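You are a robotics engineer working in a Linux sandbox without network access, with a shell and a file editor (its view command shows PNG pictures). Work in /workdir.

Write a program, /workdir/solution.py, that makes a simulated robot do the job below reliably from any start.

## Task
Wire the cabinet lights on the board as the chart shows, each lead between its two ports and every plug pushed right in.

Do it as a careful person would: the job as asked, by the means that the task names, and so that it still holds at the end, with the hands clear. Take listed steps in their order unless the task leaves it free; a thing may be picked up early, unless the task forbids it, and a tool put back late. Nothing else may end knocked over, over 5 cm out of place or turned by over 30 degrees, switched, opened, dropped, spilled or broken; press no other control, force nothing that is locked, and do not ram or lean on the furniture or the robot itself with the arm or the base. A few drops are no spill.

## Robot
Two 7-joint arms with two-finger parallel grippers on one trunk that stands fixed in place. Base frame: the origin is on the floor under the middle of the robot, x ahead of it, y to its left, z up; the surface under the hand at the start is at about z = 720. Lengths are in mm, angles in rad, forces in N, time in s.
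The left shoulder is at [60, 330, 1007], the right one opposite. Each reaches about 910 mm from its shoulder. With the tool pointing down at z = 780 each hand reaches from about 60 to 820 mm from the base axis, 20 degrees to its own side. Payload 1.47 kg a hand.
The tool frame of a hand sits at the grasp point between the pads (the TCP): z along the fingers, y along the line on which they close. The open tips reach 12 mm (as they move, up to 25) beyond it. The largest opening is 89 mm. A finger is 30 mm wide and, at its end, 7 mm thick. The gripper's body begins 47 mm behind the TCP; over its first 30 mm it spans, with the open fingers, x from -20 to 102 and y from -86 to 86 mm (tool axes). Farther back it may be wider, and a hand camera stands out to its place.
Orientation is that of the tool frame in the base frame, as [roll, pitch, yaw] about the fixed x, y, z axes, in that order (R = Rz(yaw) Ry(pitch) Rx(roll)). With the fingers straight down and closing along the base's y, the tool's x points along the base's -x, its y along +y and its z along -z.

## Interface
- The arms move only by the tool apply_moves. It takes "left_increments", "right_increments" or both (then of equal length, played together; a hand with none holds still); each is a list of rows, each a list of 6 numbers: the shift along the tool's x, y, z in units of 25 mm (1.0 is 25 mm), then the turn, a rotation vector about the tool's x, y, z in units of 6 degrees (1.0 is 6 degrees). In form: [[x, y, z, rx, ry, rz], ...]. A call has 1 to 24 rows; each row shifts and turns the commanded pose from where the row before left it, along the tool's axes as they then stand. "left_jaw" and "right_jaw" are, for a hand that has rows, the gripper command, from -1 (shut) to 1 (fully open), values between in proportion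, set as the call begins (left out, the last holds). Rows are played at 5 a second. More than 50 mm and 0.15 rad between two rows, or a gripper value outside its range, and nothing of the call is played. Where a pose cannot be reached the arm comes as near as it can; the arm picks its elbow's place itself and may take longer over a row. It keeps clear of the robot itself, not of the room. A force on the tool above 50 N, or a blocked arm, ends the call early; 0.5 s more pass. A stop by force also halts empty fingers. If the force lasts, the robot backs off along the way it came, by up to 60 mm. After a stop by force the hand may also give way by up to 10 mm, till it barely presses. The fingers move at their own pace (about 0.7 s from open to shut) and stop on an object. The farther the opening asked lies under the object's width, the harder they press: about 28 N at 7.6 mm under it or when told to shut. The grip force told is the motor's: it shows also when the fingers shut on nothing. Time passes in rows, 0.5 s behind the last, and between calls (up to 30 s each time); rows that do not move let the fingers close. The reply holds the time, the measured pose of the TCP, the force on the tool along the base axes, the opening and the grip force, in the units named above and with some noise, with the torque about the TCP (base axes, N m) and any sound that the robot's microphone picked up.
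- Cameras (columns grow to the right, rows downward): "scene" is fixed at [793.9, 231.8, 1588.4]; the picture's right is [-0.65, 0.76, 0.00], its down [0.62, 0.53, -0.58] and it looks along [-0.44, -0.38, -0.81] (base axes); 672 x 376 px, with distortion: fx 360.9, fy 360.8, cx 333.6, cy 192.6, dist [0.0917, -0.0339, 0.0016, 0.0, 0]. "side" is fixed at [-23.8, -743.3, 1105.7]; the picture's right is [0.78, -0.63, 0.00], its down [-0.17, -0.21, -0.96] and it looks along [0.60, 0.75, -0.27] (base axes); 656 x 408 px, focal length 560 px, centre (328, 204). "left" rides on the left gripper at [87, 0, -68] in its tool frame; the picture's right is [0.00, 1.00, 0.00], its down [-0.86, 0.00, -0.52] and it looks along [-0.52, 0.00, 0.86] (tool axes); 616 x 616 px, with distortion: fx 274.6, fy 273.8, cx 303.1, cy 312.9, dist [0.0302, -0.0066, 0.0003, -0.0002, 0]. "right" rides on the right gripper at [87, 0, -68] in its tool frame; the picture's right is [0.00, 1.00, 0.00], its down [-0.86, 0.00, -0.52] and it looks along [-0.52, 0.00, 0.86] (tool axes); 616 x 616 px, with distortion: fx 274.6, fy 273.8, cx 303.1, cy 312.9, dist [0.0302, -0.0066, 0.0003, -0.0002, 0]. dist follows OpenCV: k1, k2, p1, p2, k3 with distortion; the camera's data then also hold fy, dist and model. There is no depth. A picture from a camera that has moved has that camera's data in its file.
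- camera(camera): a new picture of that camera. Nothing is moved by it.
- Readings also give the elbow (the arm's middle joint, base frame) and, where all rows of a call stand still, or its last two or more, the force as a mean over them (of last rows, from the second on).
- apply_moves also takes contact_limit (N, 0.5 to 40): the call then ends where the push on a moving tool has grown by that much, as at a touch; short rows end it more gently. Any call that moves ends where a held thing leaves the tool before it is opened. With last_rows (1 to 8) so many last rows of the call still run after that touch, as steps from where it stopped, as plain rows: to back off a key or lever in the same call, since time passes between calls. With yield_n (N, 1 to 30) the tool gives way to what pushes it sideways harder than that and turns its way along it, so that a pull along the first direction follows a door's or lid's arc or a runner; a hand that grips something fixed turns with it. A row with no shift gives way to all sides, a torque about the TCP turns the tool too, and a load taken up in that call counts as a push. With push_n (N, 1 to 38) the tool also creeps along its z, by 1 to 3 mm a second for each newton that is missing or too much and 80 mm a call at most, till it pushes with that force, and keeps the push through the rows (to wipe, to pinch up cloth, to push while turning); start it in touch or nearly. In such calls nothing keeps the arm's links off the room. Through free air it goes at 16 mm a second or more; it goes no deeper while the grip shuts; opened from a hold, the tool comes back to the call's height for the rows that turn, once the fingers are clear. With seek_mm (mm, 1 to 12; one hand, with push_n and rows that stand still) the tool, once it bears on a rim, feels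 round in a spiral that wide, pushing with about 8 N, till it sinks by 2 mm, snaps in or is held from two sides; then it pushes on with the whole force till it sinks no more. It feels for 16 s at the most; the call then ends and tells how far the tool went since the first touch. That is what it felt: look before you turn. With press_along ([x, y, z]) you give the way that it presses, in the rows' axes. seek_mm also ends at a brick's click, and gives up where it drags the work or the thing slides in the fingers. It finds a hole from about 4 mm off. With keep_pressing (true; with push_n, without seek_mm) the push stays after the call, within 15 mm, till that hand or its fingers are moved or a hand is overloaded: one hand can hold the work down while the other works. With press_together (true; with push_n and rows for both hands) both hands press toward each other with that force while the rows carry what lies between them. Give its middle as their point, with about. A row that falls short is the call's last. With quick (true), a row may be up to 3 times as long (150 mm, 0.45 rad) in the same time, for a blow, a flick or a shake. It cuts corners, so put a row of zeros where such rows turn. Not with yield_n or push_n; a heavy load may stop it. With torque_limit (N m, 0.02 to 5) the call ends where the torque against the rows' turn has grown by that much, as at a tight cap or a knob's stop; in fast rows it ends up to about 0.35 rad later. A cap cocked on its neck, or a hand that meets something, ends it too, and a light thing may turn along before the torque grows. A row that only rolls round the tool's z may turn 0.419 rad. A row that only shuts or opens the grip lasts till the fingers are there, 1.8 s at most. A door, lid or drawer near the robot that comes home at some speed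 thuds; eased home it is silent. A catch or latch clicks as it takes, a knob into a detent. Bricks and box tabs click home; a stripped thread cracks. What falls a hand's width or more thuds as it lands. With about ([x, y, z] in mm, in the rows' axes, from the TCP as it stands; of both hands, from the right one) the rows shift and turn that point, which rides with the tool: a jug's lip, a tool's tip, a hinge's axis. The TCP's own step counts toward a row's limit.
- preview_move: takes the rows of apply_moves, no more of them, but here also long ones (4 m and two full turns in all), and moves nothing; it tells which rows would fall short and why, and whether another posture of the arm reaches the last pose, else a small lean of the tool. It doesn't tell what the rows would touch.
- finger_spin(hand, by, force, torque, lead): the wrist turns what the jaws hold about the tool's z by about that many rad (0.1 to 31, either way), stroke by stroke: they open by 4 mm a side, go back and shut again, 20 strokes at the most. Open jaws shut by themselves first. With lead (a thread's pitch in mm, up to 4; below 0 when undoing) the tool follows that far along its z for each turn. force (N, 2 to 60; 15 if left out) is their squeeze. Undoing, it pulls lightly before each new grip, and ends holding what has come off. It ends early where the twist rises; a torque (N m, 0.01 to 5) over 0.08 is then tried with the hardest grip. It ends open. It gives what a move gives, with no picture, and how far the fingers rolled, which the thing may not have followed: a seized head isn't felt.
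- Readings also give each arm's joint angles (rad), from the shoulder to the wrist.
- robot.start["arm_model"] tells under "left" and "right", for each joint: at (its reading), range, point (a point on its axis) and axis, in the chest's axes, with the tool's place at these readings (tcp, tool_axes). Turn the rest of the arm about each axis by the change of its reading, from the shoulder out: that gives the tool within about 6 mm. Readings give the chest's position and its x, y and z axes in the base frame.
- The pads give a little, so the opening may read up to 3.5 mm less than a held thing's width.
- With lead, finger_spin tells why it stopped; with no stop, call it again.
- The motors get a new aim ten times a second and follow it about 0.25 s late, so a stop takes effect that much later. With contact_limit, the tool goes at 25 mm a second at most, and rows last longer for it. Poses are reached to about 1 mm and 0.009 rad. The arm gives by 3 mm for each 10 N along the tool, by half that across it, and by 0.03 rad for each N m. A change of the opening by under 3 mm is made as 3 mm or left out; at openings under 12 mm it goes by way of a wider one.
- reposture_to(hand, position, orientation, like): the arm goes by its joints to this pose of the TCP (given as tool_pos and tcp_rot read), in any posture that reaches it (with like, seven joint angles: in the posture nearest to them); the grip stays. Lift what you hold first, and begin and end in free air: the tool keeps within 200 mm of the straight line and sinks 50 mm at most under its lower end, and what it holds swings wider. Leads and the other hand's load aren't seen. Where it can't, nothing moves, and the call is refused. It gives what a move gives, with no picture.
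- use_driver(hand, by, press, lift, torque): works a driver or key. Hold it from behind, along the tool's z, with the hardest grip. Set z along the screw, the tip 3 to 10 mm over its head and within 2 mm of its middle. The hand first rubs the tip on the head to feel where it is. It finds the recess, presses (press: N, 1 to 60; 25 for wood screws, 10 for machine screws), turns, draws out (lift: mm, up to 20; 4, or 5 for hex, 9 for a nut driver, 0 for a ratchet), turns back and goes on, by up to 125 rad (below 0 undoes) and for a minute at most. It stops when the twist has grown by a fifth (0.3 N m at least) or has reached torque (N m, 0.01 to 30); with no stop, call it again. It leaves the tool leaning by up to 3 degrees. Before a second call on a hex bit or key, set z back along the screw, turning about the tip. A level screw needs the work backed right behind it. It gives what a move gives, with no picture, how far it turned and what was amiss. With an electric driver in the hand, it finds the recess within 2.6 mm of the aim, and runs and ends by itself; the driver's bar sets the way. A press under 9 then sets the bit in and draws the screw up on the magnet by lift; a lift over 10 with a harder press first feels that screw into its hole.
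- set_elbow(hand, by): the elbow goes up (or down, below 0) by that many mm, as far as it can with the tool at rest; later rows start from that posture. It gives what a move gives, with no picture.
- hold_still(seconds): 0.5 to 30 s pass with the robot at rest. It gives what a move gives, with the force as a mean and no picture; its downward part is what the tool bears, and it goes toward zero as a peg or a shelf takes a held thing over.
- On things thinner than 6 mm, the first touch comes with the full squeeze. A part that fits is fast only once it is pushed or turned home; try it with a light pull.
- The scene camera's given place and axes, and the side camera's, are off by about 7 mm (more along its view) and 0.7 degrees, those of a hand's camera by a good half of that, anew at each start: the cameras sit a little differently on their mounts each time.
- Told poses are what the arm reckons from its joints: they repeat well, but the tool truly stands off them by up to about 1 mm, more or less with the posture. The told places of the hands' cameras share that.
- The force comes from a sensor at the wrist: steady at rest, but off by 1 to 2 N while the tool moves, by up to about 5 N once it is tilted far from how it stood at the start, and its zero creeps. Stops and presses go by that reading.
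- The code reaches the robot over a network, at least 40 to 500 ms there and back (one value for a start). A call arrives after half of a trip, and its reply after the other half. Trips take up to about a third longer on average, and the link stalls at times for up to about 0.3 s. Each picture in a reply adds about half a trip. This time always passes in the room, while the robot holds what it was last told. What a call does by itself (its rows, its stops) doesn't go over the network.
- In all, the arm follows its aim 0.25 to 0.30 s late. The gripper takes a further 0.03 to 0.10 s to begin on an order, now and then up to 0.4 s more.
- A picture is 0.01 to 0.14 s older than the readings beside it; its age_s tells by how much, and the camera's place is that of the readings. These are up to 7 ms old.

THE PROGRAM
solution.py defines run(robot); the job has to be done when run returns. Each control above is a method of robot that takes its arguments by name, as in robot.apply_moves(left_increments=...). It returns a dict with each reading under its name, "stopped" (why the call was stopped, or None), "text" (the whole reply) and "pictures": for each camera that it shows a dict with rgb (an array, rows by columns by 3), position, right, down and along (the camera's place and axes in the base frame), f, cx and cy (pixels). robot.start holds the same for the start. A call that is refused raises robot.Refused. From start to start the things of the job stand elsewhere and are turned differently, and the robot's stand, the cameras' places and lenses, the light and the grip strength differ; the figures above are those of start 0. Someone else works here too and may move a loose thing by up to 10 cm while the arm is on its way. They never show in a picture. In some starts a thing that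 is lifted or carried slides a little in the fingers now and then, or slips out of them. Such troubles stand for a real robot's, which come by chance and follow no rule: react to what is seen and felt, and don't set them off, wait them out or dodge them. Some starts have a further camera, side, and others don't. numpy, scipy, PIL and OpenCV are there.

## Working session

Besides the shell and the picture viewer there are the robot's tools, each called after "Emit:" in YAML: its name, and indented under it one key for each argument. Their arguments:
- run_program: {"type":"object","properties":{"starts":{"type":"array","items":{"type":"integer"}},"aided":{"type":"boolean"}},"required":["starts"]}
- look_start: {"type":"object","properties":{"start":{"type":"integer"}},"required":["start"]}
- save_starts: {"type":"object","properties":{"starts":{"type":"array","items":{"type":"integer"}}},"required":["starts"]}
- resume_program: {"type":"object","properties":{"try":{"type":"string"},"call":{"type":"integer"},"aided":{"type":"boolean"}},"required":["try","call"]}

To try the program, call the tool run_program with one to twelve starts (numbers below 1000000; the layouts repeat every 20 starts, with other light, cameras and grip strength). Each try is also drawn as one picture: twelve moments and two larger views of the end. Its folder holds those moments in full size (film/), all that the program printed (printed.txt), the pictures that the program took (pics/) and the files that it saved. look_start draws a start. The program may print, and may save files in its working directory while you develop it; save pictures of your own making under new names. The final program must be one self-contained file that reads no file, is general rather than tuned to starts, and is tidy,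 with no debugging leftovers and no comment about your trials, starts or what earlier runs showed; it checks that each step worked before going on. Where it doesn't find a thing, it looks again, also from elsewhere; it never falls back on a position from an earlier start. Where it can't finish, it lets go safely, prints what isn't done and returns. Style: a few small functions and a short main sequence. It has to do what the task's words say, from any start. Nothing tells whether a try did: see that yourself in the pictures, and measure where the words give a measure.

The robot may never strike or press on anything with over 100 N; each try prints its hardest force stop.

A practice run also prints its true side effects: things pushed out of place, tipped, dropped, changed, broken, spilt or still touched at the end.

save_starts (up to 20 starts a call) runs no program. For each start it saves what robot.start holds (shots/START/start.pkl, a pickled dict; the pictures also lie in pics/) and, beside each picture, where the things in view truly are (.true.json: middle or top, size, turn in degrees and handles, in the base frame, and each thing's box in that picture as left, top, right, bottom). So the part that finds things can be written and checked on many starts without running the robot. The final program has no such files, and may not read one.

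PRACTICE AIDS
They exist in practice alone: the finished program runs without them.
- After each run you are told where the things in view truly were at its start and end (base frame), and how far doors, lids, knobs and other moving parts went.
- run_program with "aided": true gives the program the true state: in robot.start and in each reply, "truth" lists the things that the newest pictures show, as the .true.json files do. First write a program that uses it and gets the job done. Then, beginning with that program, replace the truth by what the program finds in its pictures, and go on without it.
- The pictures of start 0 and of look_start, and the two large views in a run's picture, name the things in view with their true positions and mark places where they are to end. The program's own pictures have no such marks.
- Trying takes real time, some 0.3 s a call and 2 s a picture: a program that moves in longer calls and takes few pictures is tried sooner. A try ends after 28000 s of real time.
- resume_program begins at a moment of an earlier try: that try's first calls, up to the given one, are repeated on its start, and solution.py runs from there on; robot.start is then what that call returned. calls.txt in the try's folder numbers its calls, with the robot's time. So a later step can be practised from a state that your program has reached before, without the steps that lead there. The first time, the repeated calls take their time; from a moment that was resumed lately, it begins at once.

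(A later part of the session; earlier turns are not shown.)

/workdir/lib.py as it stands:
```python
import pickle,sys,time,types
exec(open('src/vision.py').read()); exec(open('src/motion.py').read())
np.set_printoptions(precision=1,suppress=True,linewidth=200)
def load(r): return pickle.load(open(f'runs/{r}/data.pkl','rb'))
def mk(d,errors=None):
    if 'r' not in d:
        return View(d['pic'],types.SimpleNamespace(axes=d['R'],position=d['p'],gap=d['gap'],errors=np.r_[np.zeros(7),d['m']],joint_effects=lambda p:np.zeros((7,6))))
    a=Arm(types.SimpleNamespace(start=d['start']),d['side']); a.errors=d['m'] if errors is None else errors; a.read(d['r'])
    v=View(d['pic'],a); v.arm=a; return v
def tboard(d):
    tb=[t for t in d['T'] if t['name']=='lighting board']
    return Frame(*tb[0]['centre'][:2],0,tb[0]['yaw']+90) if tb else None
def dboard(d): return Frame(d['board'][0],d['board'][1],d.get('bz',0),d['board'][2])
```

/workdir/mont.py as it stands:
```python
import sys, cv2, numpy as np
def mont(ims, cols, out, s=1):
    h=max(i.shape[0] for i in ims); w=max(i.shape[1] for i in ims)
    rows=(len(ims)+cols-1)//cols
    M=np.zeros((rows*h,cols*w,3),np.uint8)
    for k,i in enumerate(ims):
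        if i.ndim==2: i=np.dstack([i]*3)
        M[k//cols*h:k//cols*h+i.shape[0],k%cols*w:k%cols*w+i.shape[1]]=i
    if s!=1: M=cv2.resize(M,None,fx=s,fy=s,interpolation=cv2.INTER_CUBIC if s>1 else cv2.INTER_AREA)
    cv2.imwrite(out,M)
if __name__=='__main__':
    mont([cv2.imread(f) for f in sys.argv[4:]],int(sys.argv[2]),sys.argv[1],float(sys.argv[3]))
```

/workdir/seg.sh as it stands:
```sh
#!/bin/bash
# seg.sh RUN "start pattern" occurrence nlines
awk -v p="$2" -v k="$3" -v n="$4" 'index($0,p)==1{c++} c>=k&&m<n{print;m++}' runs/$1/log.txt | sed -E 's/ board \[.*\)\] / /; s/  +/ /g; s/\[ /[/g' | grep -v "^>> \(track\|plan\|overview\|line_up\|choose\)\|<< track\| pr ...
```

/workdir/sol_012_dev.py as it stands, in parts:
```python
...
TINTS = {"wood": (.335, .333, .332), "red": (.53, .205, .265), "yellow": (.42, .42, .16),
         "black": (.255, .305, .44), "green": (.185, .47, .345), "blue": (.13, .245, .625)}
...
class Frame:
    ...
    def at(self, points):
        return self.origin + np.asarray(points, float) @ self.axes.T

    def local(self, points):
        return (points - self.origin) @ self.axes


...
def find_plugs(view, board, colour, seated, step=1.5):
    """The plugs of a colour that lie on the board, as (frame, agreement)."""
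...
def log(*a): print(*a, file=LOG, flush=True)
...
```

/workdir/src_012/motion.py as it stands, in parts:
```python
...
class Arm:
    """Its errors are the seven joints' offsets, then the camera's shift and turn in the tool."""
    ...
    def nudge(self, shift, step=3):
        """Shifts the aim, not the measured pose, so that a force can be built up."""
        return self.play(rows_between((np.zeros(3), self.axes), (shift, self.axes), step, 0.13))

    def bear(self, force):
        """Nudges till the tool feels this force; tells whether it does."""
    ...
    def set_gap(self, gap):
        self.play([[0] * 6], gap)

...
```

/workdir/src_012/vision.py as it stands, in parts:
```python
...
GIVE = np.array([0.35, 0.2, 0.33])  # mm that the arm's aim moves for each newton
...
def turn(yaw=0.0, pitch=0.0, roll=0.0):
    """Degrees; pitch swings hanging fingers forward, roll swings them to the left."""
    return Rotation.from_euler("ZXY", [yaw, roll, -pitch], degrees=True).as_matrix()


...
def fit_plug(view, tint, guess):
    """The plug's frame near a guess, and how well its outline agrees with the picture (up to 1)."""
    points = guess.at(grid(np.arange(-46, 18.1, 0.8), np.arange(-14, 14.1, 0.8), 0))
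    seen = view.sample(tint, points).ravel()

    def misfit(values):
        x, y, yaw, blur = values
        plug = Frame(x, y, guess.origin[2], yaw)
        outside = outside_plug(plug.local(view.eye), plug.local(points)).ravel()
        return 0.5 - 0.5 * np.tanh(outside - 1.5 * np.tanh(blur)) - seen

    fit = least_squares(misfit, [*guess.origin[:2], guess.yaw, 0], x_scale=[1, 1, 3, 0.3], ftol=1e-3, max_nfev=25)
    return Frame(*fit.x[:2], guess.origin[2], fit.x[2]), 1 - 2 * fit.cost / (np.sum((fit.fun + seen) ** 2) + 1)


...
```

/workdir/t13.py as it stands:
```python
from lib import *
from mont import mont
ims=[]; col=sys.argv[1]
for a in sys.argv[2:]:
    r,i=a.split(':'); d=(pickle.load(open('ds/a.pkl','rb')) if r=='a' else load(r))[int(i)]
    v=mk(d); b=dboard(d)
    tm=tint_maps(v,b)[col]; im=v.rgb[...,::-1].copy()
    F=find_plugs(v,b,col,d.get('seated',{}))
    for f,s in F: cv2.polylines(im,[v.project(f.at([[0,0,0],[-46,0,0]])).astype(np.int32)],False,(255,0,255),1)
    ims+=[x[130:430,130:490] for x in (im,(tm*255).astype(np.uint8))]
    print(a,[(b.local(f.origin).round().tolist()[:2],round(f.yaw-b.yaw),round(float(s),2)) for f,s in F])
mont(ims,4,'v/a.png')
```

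```bash
cd /workdir && cat >> t26.py <<'E'
print()
for s,p in sorted(zip(S,P),key=lambda q:-q[0][0])[:16]: print(p[0],s[6],s[7],'peak',s[0],'x snap',round(s[1],1),'x peak',round(s[4],1),'side',round(s[3],1),'n',s[5])
E
python t26.py "runs/01[23]_*"; W=110 ./seg.sh 013_start131 ">> plug_in SPLITTER 1" 1 45
```

```text
0 34 x snap [-4.1 -0.1  1.7] x at peak [-7.5 -3.2 -1.4] side [0.5 2.  5.2] steps 6.0
11 39 x snap [-2.8 -0.2  2.1] x at peak [-5.8 -3.4 -0. ] side [0.7 1.9 7. ] steps 7.0
14 33 x snap [-1.7  0.1  8.1] x at peak [-5.3 -3.6 -1.4] side [0.3 1.6 3.7] steps 8.0
17 42 x snap [-3.2  0.2  2.4] x at peak [-6.3 -3.4 -1.5] side [0.5 2.5 6.2] steps 8.0
20 31 x snap [-1.   0.9  9.5] x at peak [-5.3 -2.7  3.9] side [0.1 2.  5.8] steps 9.0
DRIVER OUT [ 8.6 16.8 22.1]; DIMMER IN [ 9.7 14.3 22.7]; DIMMER OUT [ 8.  15.8 22.6]; SPLITTER IN [ 7.3 15.9 20.6]; SPLITTER 1 [ 8.2 16.3 35.2]; SPLITTER 2 [10.6 15.3 22.2]; SPLITTER 3 [ 7.6 17.2 23.1]; LIGHT A [ 7.6 14.9 23.1]; LIGHT B [ 8.3 16.4 21.9]; LIGHT C [ 7.4 15.2 22.2]; 
013_start131 SPLITTER 1 right pitch 15 roll 24 peak 35.2 x snap 9.5 x peak 3.9 side 5.8 n 25
012_start42 SPLITTER 3 left pitch 7 roll 0 peak 23.1 x snap 1.2 x peak -2.2 side 2.0 n 11
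013_start114 LIGHT A right pitch 7 roll 0 peak 23.1 x snap 1.7 x peak -2.1 side 1.7 n 9
013_start114 DIMMER IN left pitch 7 roll 0 peak 22.7 x snap 0.4 x peak -3.3 side 2.8 n 10
013_start109 DIMMER OUT left pitch 7 roll 0 peak 22.6 x snap 0.5 x peak -3.2 side 3.2 n 10
013_start119 SPLITTER 1 right pitch 7 roll 0 peak 22.4 x snap 0.4 x peak -3.5 side 2.8 n 10
013_start115 LIGHT C right pitch 7 roll 0 peak 22.2 x snap 1.4 x peak -2.6 side 1.3 n 9
013_start115 SPLITTER 2 left pitch 7 roll 0 peak 22.2 x snap 2.6 x peak -1.1 side 3.3 n 10
013_start112 DRIVER OUT left pitch 7 roll 0 peak 22.1 x snap -0.5 x peak -4.5 side 2.8 n 8
013_start113 DIMMER IN left pitch 7 roll 0 peak 22.0 x snap 1.1 x peak -3.1 side 2.1 n 9
012_start42 LIGHT A right pitch 7 roll 0 peak 21.9 x snap 2.1 x peak -1.7 side 2.5 n 10
012_start44 LIGHT B right pitch 7 roll 0 peak 21.9 x snap 0.7 x peak -3.4 side 2.0 n 9
013_start115 DIMMER IN left pitch 7 roll 0 peak 21.8 x snap 0.9 x peak -2.4 side 1.3 n 9
013_start131 LIGHT C right pitch 7 roll 0 peak 21.7 x snap 0.6 x peak -2.6 side 3.3 n 8
013_start112 LIGHT B right pitch 7 roll 0 peak 21.5 x snap 0.1 x peak -2.3 side 2.9 n 9
013_start107 SPLITTER 1 right pitch 7 roll 0 peak 21.4 x snap 1.0 x peak -2.7 side 2.7 n 10
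>> plug_in SPLITTER 1
#427 446s app r [17.3 1.4 826.6] F [0.3 -0.5 0.5] g 12.0 [-0.1 1.3 1.1 1.3 -1.1 0.8 -2.1] [348 -322 1078]
#428 448s app r [29.8 0.3 798.6] F [0.5 -0.6 0.5] g 12.0 [-0.1 1.3 1.1 1.2 -1.1 0.8 -2.1] [352 -309 1060]
>> hold_board SPLITTER 1
#429 450s app l [-117.5 199.2 839.3] F [0.1 -0.2 0. ] g 0.0 [-1. 0.6 1.2 2. -0.6 1.1 -2.6] [206 459 1232]
#430 452s app l [-118.4 198.9 760.9] F [-0.5 -0.4 0.3] g 0.0 [-0.9 0.8 1. 2.1 -0.8 1. -2.5] [239 467 1200]
#431 453s app l [-119.8 199.6 758.4] F [-0.9 1.9 8.6] g 0.0 [-0.9 0.8 1. 2.1 -0.8 0.9 -2.5] [237 468 1202]
#432 454s app l [-120.1 199.5 758.2] F [-0.8 2. 21. ] g 0.0 [-0.9 0.7 1. 2.1 -0.8 0.9 -2.5] [236 468 1203]
#433 455s app l [-120.4 199.5 758. ] F [1.8 2.5 25.5] g 0.0 [-0.9 0.7 1. 2.1 -0.8 0.9 -2.5] [235 468 1204]
#434 456s app l [-120.6 199.5 757.9] F [5.6 1.6 25.4] g 0.0 [-0.9 0.7 1. 2.1 -0.8 0.9 -2.5] [234 468 1205]
#435 457s app l [-120.8 199.6 757.8] F [8.8 0.6 25.8] g 0.0 [-0.9 0.7 1. 2.1 -0.8 0.9 -2.5] [233 468 1206]
#436 458s app l [-120.8 199.5 757.8] F [6.1 1.3 30.7] g 0.0 [-0.9 0.7 1. 2.1 -0.8 0.9 -2.5] [233 468 1206]
#438 shot 71 r red(26,305,738;-0,90) red(26,235,738;-0,90) yel(26,195,738;-0,90) yel(26,125,738;-0,90) blu(40,
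#439 461s app r [39.3 1.6 798.4] F [0.5 -0.5 0.6] g 12.0 [-0.1 1.3 1.1 1.2 -1.1 0.8 -2.2] [353 -302 1053]
>> push_home
#440 462s app r [40.9 0.8 798.8] F [-2.1 -2.3 1. ] g 12.4 [-0.1 1.3 1.1 1.2 -1.1 0.8 -2.2] [353 -301 1052]
#441 463s app r [42. 0.7 798.7] F [-5.6 -4. 1.6] g 12.4 [-0.1 1.3 1.1 1.1 -1.1 0.8 -2.2] [352 -299 1051]
#442 464s app r [43. 1.1 797.9] F [-8.4 -4.6 1.6] g 12.4 [-0. 1.3 1.1 1.1 -1.1 0.8 -2.2] [353 -296 1050]
#443 465s app r [44.1 1.1 797.8] F [-11.1 -5.2 0.7] g 12.4 [-0. 1.4 1.1 1.1 -1.1 0.8 -2.2] [352 -295 1048]
#444 466s app r [44.4 1. 797.9] F [-12.7 -4.7 0.1] g 12.4 [-0. 1.4 1.1 1.1 -1.1 0.8 -2.2] [353 -293 1047]
#445 466s app r [45.3 1. 797.3] F [-15. -6. 0.5] g 12.4 [-0. 1.4 1.1 1.1 -1.1 0.8 -2.2] [352 -293 1047]
#446 467s app r [45.6 0.9 797.2] F [-17.2 -5.5 0.1] g 12.4 [-0. 1.4 1.1 1.1 -1.1 0.8 -2.2] [353 -292 1045]
#447 468s app r [46. 0.9 797. ] F [-19.2 -5.8 -0.3] g 12.4 [-0. 1.4 1.1 1.1 -1.1 0.8 -2.2] [352 -290 1045]
#448 469s app r [47. 1.1 796.6] F [-21.7 -5.9 -0.1] g 12.4 [-0. 1.4 1.1 1.1 -1.1 0.8 -2.3] [351 -289 1044]
#449 470s app r [47.4 0.8 796.4] F [-21.8 -4.2 -0.9] g 12.0 [-0. 1.4 1.1 1.1 -1.1 0.8 -2.3] [353 -288 1043]
#450 471s app r [49.2 0.9 796.3] F [-23.7 -5.1 -0.3] g 12.0 [-0. 1.4 1.1 1. -1.1 0.9 -2.3] [352 -287 1042]
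#451 472s app r [50.1 0.9 796.1] F [-24.4 -4.5 -0.1] g 12.0 [-0. 1.4 1.1 1. -1.1 0.9 -2.3] [352 -285 1040]
#452 473s app r [51.6 0.9 796.1] F [-26.3 -4.8 0.7] g 12.0 [-0. 1.4 1.1 1. -1.1 0.9 -2.3] [351 -284 1039]
#453 474s app r [52.8 0.8 796.1] F [-26.6 -3.9 -0.3] g 12.0 [0. 1.4 1.1 1. -1. 0.9 -2.3] [352 -282 1038]
#454 474s app r [53.7 0.7 796. ] F [-29.7 -5.3 0.1] g 12.4 [0. 1.4 1.1 1. -1. 0.9 -2.3] [352 -280 1038]
#455 476s app r [53.9 0.7 796.1] F [-33.7 -6.3 0.9] g 12.4 [0. 1.4 1.1 1. -1. 0.9 -2.3] [352 -279 1036]
#456 476s app r [54.1 0.8 796.2] F [-35.2 -5.8 0.3] g 12.4 [0. 1.4 1.1 1. -1. 0.9 -2.3] [352 -277 1036]
#457 477s app r [60.8 0.1 796. ] F [-24.4 -0.7 -2.2] g 12.0 [0. 1.4 1.1 0.9 -1. 0.9 -2.3] [351 -274 1033]
#458 479s app r [60.4 -0.1 795.7] F [-8.4 8.3 -5.6] g 12.4 [0. 1.4 1.1 1. -1. 0.9 -2.3] [351 -279 1035]
#459 480s app r [60.1 0. 795.9] F [-5.3 6.7 -3.9] g 12.4 [0. 1.4 1.1 1. -1.1 0.8 -2.3] [352 -280 1036]
#460 480s app r [60. 0. 795.9] F [-4.1 5.4 -3.2] g 12.4 [0. 1.4 1.1 1. -1.1 0.8 -2.3] [352 -282 1038]
#461 481s app r [59.9 0.1 795.8] F [-0.3 6.2 -2.9] g 12.4 [0. 1.4 1.1 1. -1.1 0.8 -2.3] [351 -283 1038]
#462 482s app r [59.9 0.1 795.8] F [-4.5 2.1 -0.7] g 12.4 [0. 1.4 1.1 1. -1.1 0.8 -2.3] [351 -283 1038]
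#463 483s app r [59.7 0.2 795.7] F [-0.2 4. -0.6] g 12.4 [-0. 1.4 1.1 1. -1.1 0.8 -2.3] [351 -284 1039]
#464 484s app r [59.7 0.2 795.7] F [-1. 2.5 -0.4] g 12.4 [-0. 1.4 1.1 1. -1.1 0.8 -2.3] [351 -284 1039]
<< push_home False
#465 488s app r [32.9 -3.6 795.3] F [0.7 -0.3 0.2] g 12.4 [-0.1 1.3 1.1 1.2 -1.1 0.7 -2.2] [352 -308 1060]
#466 491s app l [-118.6 202.4 762.1] F [-0.1 -0.2 0. ] g 0.0 [-0.9 0.7 1. 2.1 -0.8 1. -2.5] [237 468 1203]
```

```bash
cd /workdir && W=120 ./seg.sh 013_start115 ">> plug_in LIGHT C" 1 34; sed -n '118,140p' runs/013_start115/calls.txt | cut -c1-140; grep -m3 "^<< calibrate" -A1 runs/013_start115/log.txt; grep -m1 -A3 ">> line_up" runs/013_start115/log.txt | cut -c1-100; grep -m2 "<< track" runs/013_start115/log.txt
```

```text
>> plug_in LIGHT C
#147 130s app r [22.6 -286.3 825.7] F [0. -0.1 -0.2] g 12.4 [-0.9 0.7 1.1 2. -0.9 0.9 -2.4] [229 -457 1216]
#148 131s app r [33.7 -282.9 797.3] F [0.1 0.1 -0.2] g 12.4 [-0.8 0.8 1. 2. -0.9 0.8 -2.4] [247 -457 1200]
>> hold_board LIGHT C
#149 134s app l [-121. -123.2 835. ] F [0.4 -0.1 -0.2] g 0.0 [0.1 0.8 1. 1.7 -0.8 1.1 -1.8] [289 270 1188]
#150 135s app l [-119.6 -123.5 760.9] F [0.4 -0.2 0.4] g 0.0 [0.1 0.9 0.9 1.7 -0.9 1. -1.8] [309 262 1155]
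#151 136s app l [-121.1 -122.9 757. ] F [1.1 1.2 4.8] g 0.0 [0.1 0.9 0.9 1.7 -0.9 1. -1.8] [309 262 1155]
#152 137s app l [-121.2 -122.8 757.1] F [2.9 4.9 15.8] g 0.0 [0.1 0.9 0.9 1.7 -0.9 1. -1.8] [309 262 1155]
#153 138s app l [-121.2 -122.8 757.1] F [4.5 6.7 23.3] g 0.0 [0.1 0.9 0.9 1.7 -0.9 1. -1.8] [308 262 1156]
#154 139s app l [-121.3 -122.7 757.1] F [5.8 4.7 25.1] g 0.0 [0.1 0.9 0.9 1.7 -0.9 0.9 -1.8] [308 263 1156]
#155 140s app l [-121.4 -122.6 757.2] F [8. 3.2 26.7] g 0.0 [0.1 0.9 0.9 1.7 -0.9 0.9 -1.7] [308 264 1157]
#156 141s app l [-121.5 -122.5 757.2] F [9.8 2.8 27.9] g 0.0 [0.1 0.9 0.9 1.7 -0.9 0.9 -1.7] [308 264 1158]
#158 shot 37 r red(29,305,738;0,90) red(29,235,738;0,90) yel(29,195,738;0,90) yel(29,125,738;0,90) blu(28,-154,738;0,90)
#159 143s app r [42.8 -285. 797.6] F [0. 0.2 -0.3] g 12.4 [-0.8 0.8 1. 1.9 -0.9 0.8 -2.4] [253 -455 1195]
>> push_home
#160 144s app r [45.5 -284.3 797.8] F [-2.1 0.7 0.3] g 12.4 [-0.8 0.8 1. 1.9 -0.9 0.9 -2.4] [255 -455 1194]
#161 144s app r [46.5 -284.4 798.2] F [-5.3 0.8 -0.4] g 12.4 [-0.8 0.8 1. 1.9 -0.9 0.9 -2.4] [257 -454 1193]
#162 146s app r [47.7 -284.2 798. ] F [-8.6 -0.2 1. ] g 12.4 [-0.8 0.8 1. 1.9 -0.9 0.9 -2.4] [258 -454 1192]
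#163 146s app r [48.7 -284.1 798.1] F [-11.6 -0.5 0.8] g 12.4 [-0.7 0.8 1. 1.9 -0.9 0.9 -2.5] [259 -454 1191]
#164 147s app r [49.5 -284.4 798.3] F [-14.9 -1.2 1.9] g 12.4 [-0.7 0.8 1. 1.9 -0.9 0.9 -2.5] [260 -452 1190]
#165 148s app r [50. -284.5 798.5] F [-17.7 -1. 1.6] g 12.4 [-0.7 0.8 1. 1.9 -0.9 0.9 -2.5] [260 -453 1189]
#166 149s app r [50.3 -284.3 798.7] F [-19.9 -0.9 1.3] g 12.4 [-0.7 0.8 1. 1.9 -0.9 0.9 -2.5] [260 -453 1189]
#167 149s app r [50.9 -284.4 798.6] F [-22.2 -0.9 1. ] g 12.4 [-0.7 0.8 1. 1.8 -0.9 0.9 -2.5] [261 -451 1188]
#168 150s app r [54.9 -284.4 798.6] F [-17.9 -0.1 -2.8] g 12.4 [-0.7 0.8 1. 1.8 -0.9 0.9 -2.5] [264 -452 1185] heard: sn
#169 151s app r [54.7 -284.5 798.3] F [-2.8 2.6 -7.3] g 12.4 [-0.7 0.8 1. 1.8 -0.9 0.9 -2.5] [261 -453 1188]
#170 152s app r [54.6 -284.4 798.2] F [-4.2 1.3 -3.9] g 12.4 [-0.7 0.8 1. 1.9 -0.9 0.9 -2.5] [261 -453 1188]
#171 153s app r [54.5 -284.4 798.1] F [-2.8 0.9 -4.2] g 12.4 [-0.7 0.8 1. 1.9 -0.9 0.9 -2.5] [261 -452 1188]
#172 154s app r [54.4 -284.4 797.9] F [-0.3 0.8 -4.1] g 12.4 [-0.7 0.8 1. 1.9 -0.9 0.9 -2.5] [261 -452 1188]
<< push_home True
#173 155s app r [54.5 -284.7 799. ] F [0.1 0.2 -0.3] g 24.0 [-0.7 0.8 1. 1.9 -0.9 0.9 -2.5] [259 -453 1189]
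#174 157s app l [-118.7 -120.3 760.9] F [0. 0.1 0.1] g 0.0 [0.1 0.9 0.9 1.7 -0.9 1. -1.8] [308 264 1158]
>> carry blue
118 92.2 s apply_moves
119 93.2 s hold_still
120 93.3 s camera
121 93.4 s preview_move
122 95.4 s apply_moves
123 96.4 s hold_still
124 96.5 s camera
125 96.6 s preview_move
126 97.9 s apply_moves
127 99.0 s hold_still
128 99.0 s camera
129 99.1 s preview_move
130 101.0 s apply_moves
131 102.1 s hold_still
132 102.2 s camera
133 104.0 s apply_moves
134 105.7 s reposture_to
135 116.3 s hold_still
136 116.3 s camera
137 117.4 s hold_still
138 117.5 s camera
139 118.6 s preview_move
140 121.0 s apply_moves
<< calibrate [array([ 0.7,  2.7,  2.3, -0.6, -0.7,  1.3,  0.7,  3.7, -3.2, -5. , 12.6, -0.2, -1.4]), array([ 1.7,  0. , -1.5, -0.1,  2.3, -0.8,  2. ,  2.4,  1.6, -3.5,  0.1,  1.8,  2.7])]
>> carry blue LIGHT C
>> line_up blue
>> plan_grip
#139 preview r ['every row is in reach']
<< plan_grip right pitch 7 roll 0
<< track_board [572.9  20.1   0. ] 0.73
<< track_board [573.1  20.6   0. ] 0.69
```

```bash
cd /workdir && cat > /tmp/test_regrip.py <<'E'

def run(robot):
    np.set_printoptions(precision=1, suppress=True)
    arm = Arm(robot, "right"); ax = turn(0.7); p0 = arm.position.copy()
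    def say(t, r=None): print(t, (arm.position - p0) @ ax, arm.force, arm.gap, 'snap' if r and 'snap' in r['text'] else '')
    def shot(t):
        r = robot.camera(camera='right'); print(t, [(x['centre'], x['yaw'], x['tilt']) for x in r['truth'] if x['name'] == 'blue plug' and x['centre'][1] < -230])
        cv2.imwrite(t + '.png', r['pictures']['right']['rgb'][..., ::-1])
    say('start'); shot('a')
    arm.bear(np.array([-2., 0, 0])); say('relaxed'); shot('b')
    arm.set_gap(20); say('open'); shot('c')
    arm.nudge(ax @ [-27, 0, 0]); say('back'); shot('d')
    arm.set_gap(0); say('shut'); shot('e')
    for k in range(14):
        r = arm.nudge(ax @ [2.5, 0, 0] + arm.force * GIVE * [0, 1, 1]); say(k, r)
        if 'snap' in r['text'] or arm.force[0] < -30: break
    arm.bear(np.zeros(3)); arm.set_gap(24); shot('f')
E
cat src/vision.py src/motion.py /tmp/test_regrip.py > solution.py
```

```text
(no output)
```

Emit:
resume_program:
  try: "013_start115"
  call: 165
  aided: true

```text
start 115: the program ran to its end; ended at 166 s after 23 calls; force stops 0; side effects: ucl board is still touched; picture: runs/014_start115/film.png
truly, at the start (base frame, mm): red lead middle [526.0, 290.0, 735.0]; red plug middle [598.0, 325.0, 738.0], turned -89.0 degrees; red plug middle [599.0, 255.0, 738.0], turned -89.0 degrees; yellow lead middle [527.0, 180.0, 735.0]; yellow plug middle [599.0, 215.0, 738.0], turned -89.0 degrees; yellow plug middle [600.0, 145.0, 738.0], turned -89.0 degrees; blue lead middle [499.0, -211.0, 735.0]; blue plug middle [603.0, -135.0, 738.0], turned -89.0 degrees; blue plug middle [605.0, -285.0, 738.0], turned -89.0 degrees; green lead middle [513.0, -51.0, 735.0]; green plug middle [602.0, -5.0, 738.0], turned -89.0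 degrees; green plug middle [603.0, -95.0, 738.0], turned -89.0 degrees; black lead middle [528.0, 70.0, 735.0]; black plug middle [600.0, 105.0, 738.0], turned -89.0 degrees; black plug middle [601.0, 35.0, 738.0], turned -89.0 degrees; lighting board middle [574.0, 20.0, 767.0], turned -89.0 degrees
truly, at the end (base frame, mm): red lead middle [526.0, 290.0, 735.0]; red plug middle [598.0, 325.0, 738.0], turned -89.0 degrees; red plug middle [599.0, 255.0, 738.0], turned -89.0 degrees; yellow lead middle [527.0, 180.0, 735.0]; yellow plug middle [599.0, 215.0, 738.0], turned -89.0 degrees; yellow plug middle [600.0, 145.0, 738.0], turned -89.0 degrees; blue lead middle [515.0, -206.0, 746.0]; blue plug middle [603.0, -134.0, 738.0], turned -89.0 degrees; blue plug middle [635.0, -263.0, 778.0], turned -89.0 degrees; green lead middle [513.0, -51.0, 735.0]; green plug middle [602.0, -5.0, 738.0], turned -89.0 degrees; green plug middle [603.0, -95.0, 738.0], turned -89.0 degrees; black lead middle [528.0, 70.0, 735.0]; black plug middle [600.0, 105.0, 738.0], turned -89.0 degrees; black plug middle [601.0, 35.0, 738.0], turned -89.0 degrees; lighting board middle [574.0, 20.0, 767.0], turned -89.0 degrees
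start [0. 0. 0.] [-17.7  -1.    1.6] 12.4 
a [([634.0, -263.0, 777.0], -89.0, 89)]
relaxed [-0.2  0.  -0.4] [-5.   0.7 -2.4] 12.4 
b [([634.0, -263.0, 777.0], -89.0, 90)]
open [-0.3  0.1 -0.1] [-0.3  0.3 -0.1] 20.0 
c [([634.0, -263.0, 777.0], -89.0, 90)]
back [-24.7   0.    1.2] [-0.2  0.  -0.1] 20.0 
d [([634.0, -263.0, 777.0], -89.0, 90)]
shut [-25.    0.1   1.2] [-0.2  0.2 -0.1] 0.0 
e [([634.0, -263.0, 775.0], -90.0, 96)]
0 [-24.4   0.1   1.4] [-4.7  0.2  1.9] 0.0 
1 [-24.3   0.5   1. ] [-8.9 -0.3  2.8] 0.0 
2 [-24.1   0.5   0.8] [-13.8  -0.1   3.7] 0.0 
3 [-24.    0.7   0.7] [-17.4  -0.4   2.3] 0.0 
4 [-23.8   0.8   0.8] [-22.7  -0.8   3.4] 0.0 
5 [-23.6   1.    0.9] [-26.9  -1.8   3.7] 0.0 
6 [-23.6   1.2   0.9] [-29.9  -0.9   3. ] 0.0 
7 [-23.3   1.2   0.9] [-35.4  -0.8   3.7] 0.0 
f [([635.0, -263.0, 778.0], -89.0, 87)]
```

```bash
cd /workdir && sed -i 's/\[-27, 0, 0\]/[-28, 0, -10]/' /tmp/test_regrip.py && cat src/vision.py src/motion.py /tmp/test_regrip.py > solution.py
```

```text
(no output)
```

Emit:
resume_program:
  try: "013_start115"
  call: 165
  aided: true

```text
start 115: the program ran to its end; ended at 165 s after 22 calls; force stops 0; side effects: ucl board is still touched; picture: runs/015_start115/film.png
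truly, at the start (base frame, mm): red lead middle [526.0, 290.0, 735.0]; red plug middle [598.0, 325.0, 738.0], turned -89.0 degrees; red plug middle [599.0, 255.0, 738.0], turned -89.0 degrees; yellow lead middle [527.0, 180.0, 735.0]; yellow plug middle [599.0, 215.0, 738.0], turned -89.0 degrees; yellow plug middle [600.0, 145.0, 738.0], turned -89.0 degrees; blue lead middle [499.0, -211.0, 735.0]; blue plug middle [603.0, -135.0, 738.0], turned -89.0 degrees; blue plug middle [605.0, -285.0, 738.0], turned -89.0 degrees; green lead middle [513.0, -51.0, 735.0]; green plug middle [602.0, -5.0, 738.0], turned -89.0 degrees; green plug middle [603.0, -95.0, 738.0], turned -89.0 degrees; black lead middle [528.0, 70.0, 735.0]; black plug middle [600.0, 105.0, 738.0], turned -89.0 degrees; black plug middle [601.0, 35.0, 738.0], turned -89.0 degrees; lighting board middle [574.0, 20.0, 767.0], turned -89.0 degrees
truly, at the end (base frame, mm): red lead middle [526.0, 290.0, 735.0]; red plug middle [598.0, 325.0, 738.0], turned -89.0 degrees; red plug middle [599.0, 255.0, 738.0], turned -89.0 degrees; yellow lead middle [527.0, 180.0, 735.0]; yellow plug middle [599.0, 215.0, 738.0], turned -89.0 degrees; yellow plug middle [600.0, 145.0, 738.0], turned -89.0 degrees; blue lead middle [514.0, -206.0, 745.0]; blue plug middle [603.0, -134.0, 738.0], turned -89.0 degrees; blue plug middle [635.0, -263.0, 777.0], turned -90.0 degrees; green lead middle [513.0, -51.0, 735.0]; green plug middle [602.0, -5.0, 738.0], turned -89.0 degrees; green plug middle [603.0, -95.0, 738.0], turned -89.0 degrees; black lead middle [528.0, 70.0, 735.0]; black plug middle [600.0, 105.0, 738.0], turned -89.0 degrees; black plug middle [601.0, 35.0, 738.0], turned -89.0 degrees; lighting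 board middle [574.0, 20.0, 767.0], turned -89.0 degrees
start [0. 0. 0.] [-17.7  -1.    1.6] 12.4 
a [([634.0, -263.0, 777.0], -89.0, 89)]
relaxed [-0.2  0.  -0.4] [-5.   0.7 -2.4] 12.4 
b [([634.0, -263.0, 777.0], -89.0, 90)]
open [-0.3  0.1 -0.1] [-0.3  0.3 -0.1] 20.0 
c [([634.0, -263.0, 777.0], -89.0, 90)]
back [-26.3  -0.2  -9.4] [-0.1  0.  -0.1] 20.0 
d [([634.0, -263.0, 777.0], -89.0, 90)]
shut [-26.1  -0.4  -9.1] [ 0.5 -0.1  0. ] 7.3 
e [([634.0, -263.0, 777.0], -89.0, 90)]
0 [-26.1  -0.4  -9.4] [-6.2 -0.4  1.4] 7.3 
1 [-26.3  -0.2  -9.9] [-10.2  -0.9   0.9] 7.3 
2 [-25.8   0.5 -11.2] [-14.8  -1.1   1.5] 7.3 
3 [-25.7   0.8 -11.8] [-19.6  -1.    1.7] 7.3 
4 [-25.6   0.8 -11.7] [-22.1  -1.    1. ] 7.3 
5 [-25.2   1.2 -12.5] [-27.2  -1.    0.8] 7.3 
6 [-24.7   1.4 -13.9] [-32.2  -1.    1.7] 7.3 
f [([635.0, -263.0, 777.0], -90.0, 91)]
```

```bash
cd /workdir && sed -i 's/arm.nudge(ax @ \[-28, 0, -10\])/arm.move(arm.position + ax @ [-24.5, 0, -9], ax @ DOWN)/' /tmp/test_regrip.py && sed -i 's/arm.force \* GIVE \* \[0, 1, 1\])/arm.force * GIVE * [0, 1, 1] + [0, 0, 0.4])/' /tmp/test_regrip.py && cat src/vision.py src/motion.py /tmp/test_regrip.py > solution.py; grep -n "blu(6" runs/013_start115/log.txt | head -1 | cut -c1-300
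```

```text
2:#2 shot 0 l board [0 0 0] 0 [([574.0, 20.0], 1.0)] red(598,325,738;1,90) red(599,255,738;1,90) yel(599,215,738;1,90) yel(600,145,738;1,90) blu(603,-135,738;1,90) blu(605,-285,738;1,90) gre(602,-5,738;1,90) gre(603,-95,738;1,90) bla(600,105,738;1,90) bla(601,35,738;1,90)
```

Emit:
resume_program:
  try: "013_start115"
  call: 165
  aided: true

```text
start 115: the program ran to its end; ended at 164 s after 24 calls; force stops 0; side effects: ucl board is still touched; picture: runs/016_start115/film.png
truly, at the start (base frame, mm): red lead middle [526.0, 290.0, 735.0]; red plug middle [598.0, 325.0, 738.0], turned -89.0 degrees; red plug middle [599.0, 255.0, 738.0], turned -89.0 degrees; yellow lead middle [527.0, 180.0, 735.0]; yellow plug middle [599.0, 215.0, 738.0], turned -89.0 degrees; yellow plug middle [600.0, 145.0, 738.0], turned -89.0 degrees; blue lead middle [499.0, -211.0, 735.0]; blue plug middle [603.0, -135.0, 738.0], turned -89.0 degrees; blue plug middle [605.0, -285.0, 738.0], turned -89.0 degrees; green lead middle [513.0, -51.0, 735.0]; green plug middle [602.0, -5.0, 738.0], turned -89.0 degrees; green plug middle [603.0, -95.0, 738.0], turned -89.0 degrees; black lead middle [528.0, 70.0, 735.0]; black plug middle [600.0, 105.0, 738.0], turned -89.0 degrees; black plug middle [601.0, 35.0, 738.0], turned -89.0 degrees; lighting board middle [574.0, 20.0, 767.0], turned -89.0 degrees
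truly, at the end (base frame, mm): red lead middle [526.0, 290.0, 735.0]; red plug middle [598.0, 325.0, 738.0], turned -89.0 degrees; red plug middle [598.0, 255.0, 738.0], turned -89.0 degrees; yellow lead middle [527.0, 180.0, 735.0]; yellow plug middle [599.0, 215.0, 738.0], turned -89.0 degrees; yellow plug middle [600.0, 145.0, 738.0], turned -89.0 degrees; blue lead middle [517.0, -206.0, 746.0]; blue plug middle [603.0, -134.0, 738.0], turned -89.0 degrees; blue plug middle [639.0, -263.0, 777.0], turned -90.0 degrees; green lead middle [513.0, -51.0, 735.0]; green plug middle [602.0, -5.0, 738.0], turned -89.0 degrees; green plug middle [603.0, -95.0, 738.0], turned -89.0 degrees; black lead middle [528.0, 70.0, 735.0]; black plug middle [600.0, 105.0, 738.0], turned -89.0 degrees; black plug middle [601.0, 35.0, 738.0], turned -89.0 degrees; lighting board middle [574.0, 20.0, 767.0], turned -89.0 degrees
start [0. 0. 0.] [-17.7  -1.    1.6] 12.4 
a [([634.0, -263.0, 777.0], -89.0, 89)]
relaxed [-0.2  0.  -0.4] [-5.1  0.7 -2.4] 12.4 
b [([634.0, -263.0, 777.0], -89.0, 90)]
open [-0.3  0.1 -0.1] [-0.3  0.2 -0.1] 20.0 
c [([634.0, -263.0, 777.0], -89.0, 90)]
back [-22.8  -0.3  -7.5] [0.  0.4 0.1] 20.0 
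d [([634.0, -263.0, 777.0], -89.0, 90)]
shut [-22.4   0.2  -7.4] [ 2.2  1.6 -0.1] 8.1 
e [([634.0, -263.0, 777.0], -90.0, 90)]
0 [-22.3   0.2  -7.5] [-6.   0.5  2.1] 8.1 
1 [-21.8   0.3  -8.2] [-10.4   0.2   1.9] 8.1 
2 [-21.7   0.4  -8.2] [-13.5  -0.3   1.2] 8.1 
3 [-21.7   0.6  -8.9] [-18.3  -0.4   0.5] 8.1 
4 [-20.8   0.8  -9.2] [-22.3  -1.1   0.8] 8.1 
5 [-20.5   1.   -9.4] [-25.3  -1.2   0.3] 8.1 
6 [-16.4   0.4  -8.2] [-23.1  -1.1   1. ] 8.1 snap
f [([639.0, -263.0, 777.0], -90.0, 89)]
```

```bash
cd /workdir && grep -B4 "^!! line_up.*yellow" runs/013_start131/log.txt | grep shot | cut -c1-30; python t13.py yellow 013_start126:67 $(grep -B4 "^!! line_up.*yellow" runs/013_start131/log.txt | grep shot | awk '{print "013_start131:"$3}')
```

```text
#564 shot 82 l board [663.4  8
013_start126:67 [([41.0, 196.0], 44, 0.76)]
013_start131:82 [([40.0, 196.0], 43, 0.74)]
```

View /workdir/v/a.png

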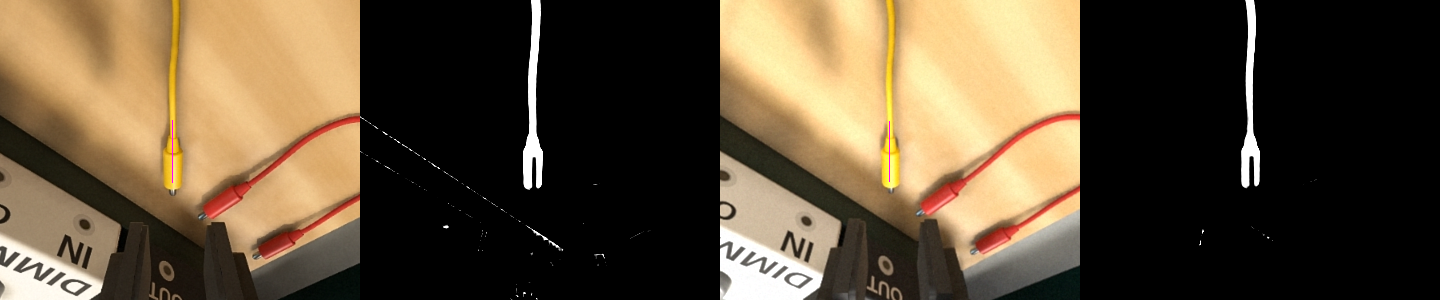

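```bash
cd /workdir && RUNS=$(ls runs | grep "^01[23]_") && N=8 python ev.py all $RUNS && sed -i 's/    seen = view.sample(tint, points).ravel()/    seen = ndimage.grey_closing(view.sample(tint, points), 7).ravel()  # fills in highlights/' src/vision.py && N=14 python ev.py all $RUNS
```

```text
Still running in the background as job /tmp/bash_jobs.1000/780fd7231fbe (pid 4359).
```

```bash
cd /workdir; cat /tmp/bash_jobs.1000/780fd7231fbe/stdout; cat /tmp/bash_jobs.1000/780fd7231fbe/stderr | tail; ls /tmp/bash_jobs.1000/780fd7231fbe; grep -n "grey_closing" src/vision.py; nproc; ps aux | grep ev.py | head -3
```

```text
737 views 745 s
red 514 score% [78.6 89.3 97.3] u [-15.5 -14.7 -13.2 -11.4  -8. ] v [-1.1  0.3  3.8] yaw [-5.5 -3.   0.2  0.9  1.6]
yellow 439 score% [73.7 88.9 96.5] u [-15.9 -14.8 -13.3 -11.6 -10.6] v [-1.8 -0.1  4. ] yaw [-5.4 -3.4  0.3  1.2  1.6]
black 389 score% [68.7 72.8 92.9] u [-20.1 -16.2 -13.3 -10.8  -7.2] v [-4.3 -0.2  7.1] yaw [-156.3 -124.3    0.7    2.8   32.3]
green 352 score% [95.5 96.1 97.4] u [-16.2 -15.5 -13.9 -12.6 -12. ] v [-1.4  0.1  1.5] yaw [-1.6 -0.7  0.1  0.8  1.2]
blue 242 score% [95.6 96.2 96.9] u [-15.7 -15.4 -14.1 -12.3 -11.7] v [-0.9  0.   1. ] yaw [-1.1 -0.9 -0.1  0.5  0.8]
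313 {'miss': 25, 'false': 204, 'hit': 84}
012_start21:65 black false 0.84 52 6 -195 0 75 243 overview
012_start21:67 red hit 0.79 -10 2 -4 200 361 326 plan_grip
012_start21:69 yellow false 0.78 56 18 -9 0 92 248 overview
012_start21:73 yellow false 0.79 56 18 -8 0 92 249 overview
012_start21:77 yellow false 0.78 56 18 -8 0 94 249 overview
012_start21:77 black false 0.82 51 6 -190 0 79 243 overview
012_start21:79 yellow false 0.78 56 18 -9 0 94 249 overview
012_start21:79 black false 0.78 51 6 -191 0 80 242 overview
737 views 764 s
red 515 score% [81.4 92.5 98. ] u [-15.4 -14.7 -13.2 -11.4  -7.7] v [-1.2  0.2  3.8] yaw [-5.5 -2.2  0.3  1.   3.2]
yellow 439 score% [87.1 94.1 97.8] u [-15.9 -14.9 -13.5 -11.8 -11. ] v [-1.8 -0.1  4. ] yaw [-5.9 -3.3  0.3  1.2  1.8]
black 389 score% [68.4 74.7 92.7] u [-20.7 -17.9 -13.7 -11.2  -7.2] v [-4.3 -0.2  4.9] yaw [-156.3   -2.3    0.8    6.    27.9]
green 352 score% [95.6 96.8 97.4] u [-16.2 -15.5 -13.9 -12.6 -12.1] v [-1.4  0.1  1.5] yaw [-1.6 -0.8  0.1  0.8  1.3]
blue 242 score% [95.5 96.1 96.8] u [-15.7 -15.4 -14.1 -12.3 -11.7] v [-0.9  0.   0.9] yaw [-1.  -0.8 -0.1  0.5  0.9]
337 {'miss': 25, 'false': 248, 'hit': 64}
012_start21:65 black false 0.85 52 6 -195 0 75 244 overview
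012_start21:67 red hit 0.81 -10 1 -3 200 361 326 plan_grip
012_start21:67 red false 0.75 29 302 -6 0 413 371 plan_grip
012_start21:69 yellow false 0.8 56 18 -8 0 92 248 overview
012_start21:69 black false 0.83 52 4 -191 0 77 243 overview
012_start21:73 yellow false 0.8 56 18 -8 0 92 249 overview
012_start21:73 black false 0.83 51 5 -192 0 77 243 overview
012_start21:77 yellow false 0.79 57 18 -9 0 94 249 overview
012_start21:77 black false 0.83 51 5 -189 0 79 243 overview
012_start21:79 yellow false 0.79 56 18 -9 0 94 249 overview
012_start21:79 black false 0.83 51 5 -191 0 79 243 overview
012_start30:53 yellow miss 0 0 0 0 304 258 265 overview
012_start30:62 black false 0.8 54 37 -204 0 575 247 overview
012_start30:65 yellow false 0.79 58 16 -21 0 83 265 overview
pid
rc
stderr
stdout
waiter
174:    seen = ndimage.grey_closing(view.sample(tint, points), 7).ravel()  # fills in highlights
2
agent     4706  0.0  0.0   4320  2688 ?        S    04:45   0:00 grep ev.py
```

```bash
cd /workdir && cat > ev2.py <<'E'
"""ev2.py runs... : margins of the true plug over false ones, for the colour sought in each view"""
import os; os.environ['OMP_NUM_THREADS']=os.environ['OPENBLAS_NUM_THREADS']='1'
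from lib import *
import re
cv2.setNumThreads(1)
from multiprocessing import Pool
J=[]
for r in sys.argv[1:]:
    D=load(r); col=None; groups=[]
    for l in open(f'runs/{r}/log.txt'):
        if l.startswith('>> carry'): col=l.split()[2]; groups.append((col,[]))
        m=re.match(r'#\d+ shot (\d+)',l)
        if m and col:
            i=int(m.group(1))
            if D[i]['tag']=='overview' and len(groups[-1][1])<2 and (not groups[-1][1] or groups[-1][1][-1]==i-1): groups[-1][1].append(i)
            elif D[i]['tag']=='plan_grip': groups.append((col,[i])); groups.append((col,[-1,-1]))
    J+=[(r,c,[(i,D[i]) for i in g]) for c,g in groups if g and g[0]>=0 and all(D[i]['T'] for i in g)]
def one(k):
    r,col,g=J[k]; true={}; false=(0,)
    for i,d in g:
        v=mk(d); b=dboard(d); T=[np.array(t['centre']) for t in d['T'] if t['name']==col+' plug' and t['centre'][2]<745]
        for f,s in find_plugs(v,b,col,d['seated']):
            m=[tuple(c) for c in T if np.linalg.norm(f.at([-15,0,0])-c)<8]
            if m: key=round(m[0][1]/20); true[key]=max(true.get(key,0),s)
            else: false=max(false,(round(s,2),*b.local(f.origin)[:2].round()))
    return r,col,g[0][0],len(g),sorted(np.round(list(true.values()),2).tolist()),false
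t0=time.time(); res=Pool().map(one,range(len(J)),4); print(len(J),'looks',round(time.time()-t0),'s')
for n in(2,1):
  for col in list(TINTS)[1:]:
    R=[x for x in res if x[1]==col and x[3]==n]
    print(n,col,len(R),'best true min',min(max(x[4],default=0) for x in R),'worst true',min(min(x[4],default=0) for x in R),'false max',max(x[5][0] for x in R))
for x in sorted(res,key=lambda x:min(x[4],default=0)-max(x[5][0],.7))[:10]: print(*x[:5],*x[5])
E
timeout 570 python ev2.py $(ls runs | grep "^01[23]_")
```

```text
430 looks 136 s
2 red 36 best true min 0.97 worst true 0.97 false max 0.59
2 yellow 44 best true min 0.93 worst true 0.93 false max 0.81
2 black 50 best true min 0.73 worst true 0.72 false max 0.83
2 green 36 best true min 0.97 worst true 0.97 false max 0.54
2 blue 55 best true min 0.96 worst true 0.96 false max 0
1 red 36 best true min 0.96 worst true 0.96 false max 0.59
1 yellow 44 best true min 0.87 worst true 0.87 false max 0.63
1 black 38 best true min 0.74 worst true 0.74 false max 0.46
1 green 36 best true min 0.97 worst true 0.97 false max 0.32
1 blue 55 best true min 0.96 worst true 0.96 false max 0.57
013_start131 black 109 2 [0.73, 0.75] 0.83 -8.0 21.0
013_start131 black 105 2 [0.72, 0.73] 0.81 22.0 26.0
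013_start131 black 97 2 [0.73, 0.74] 0.8 21.0 25.0
013_start131 black 119 2 [0.73, 0.74] 0.8 21.0 26.0
013_start131 black 123 2 [0.73, 0.75] 0.8 22.0 25.0
013_start131 black 111 2 [0.72, 0.73] 0.78 -8.0 22.0
013_start131 black 115 2 [0.72, 0.74] 0.78 -9.0 21.0
013_start131 black 101 2 [0.75, 0.79] 0.8 22.0 26.0
013_start131 black 49 1 [0.74] 0.24 -50.0 47.0
013_start131 black 56 2 [0.75, 0.83] 0
```

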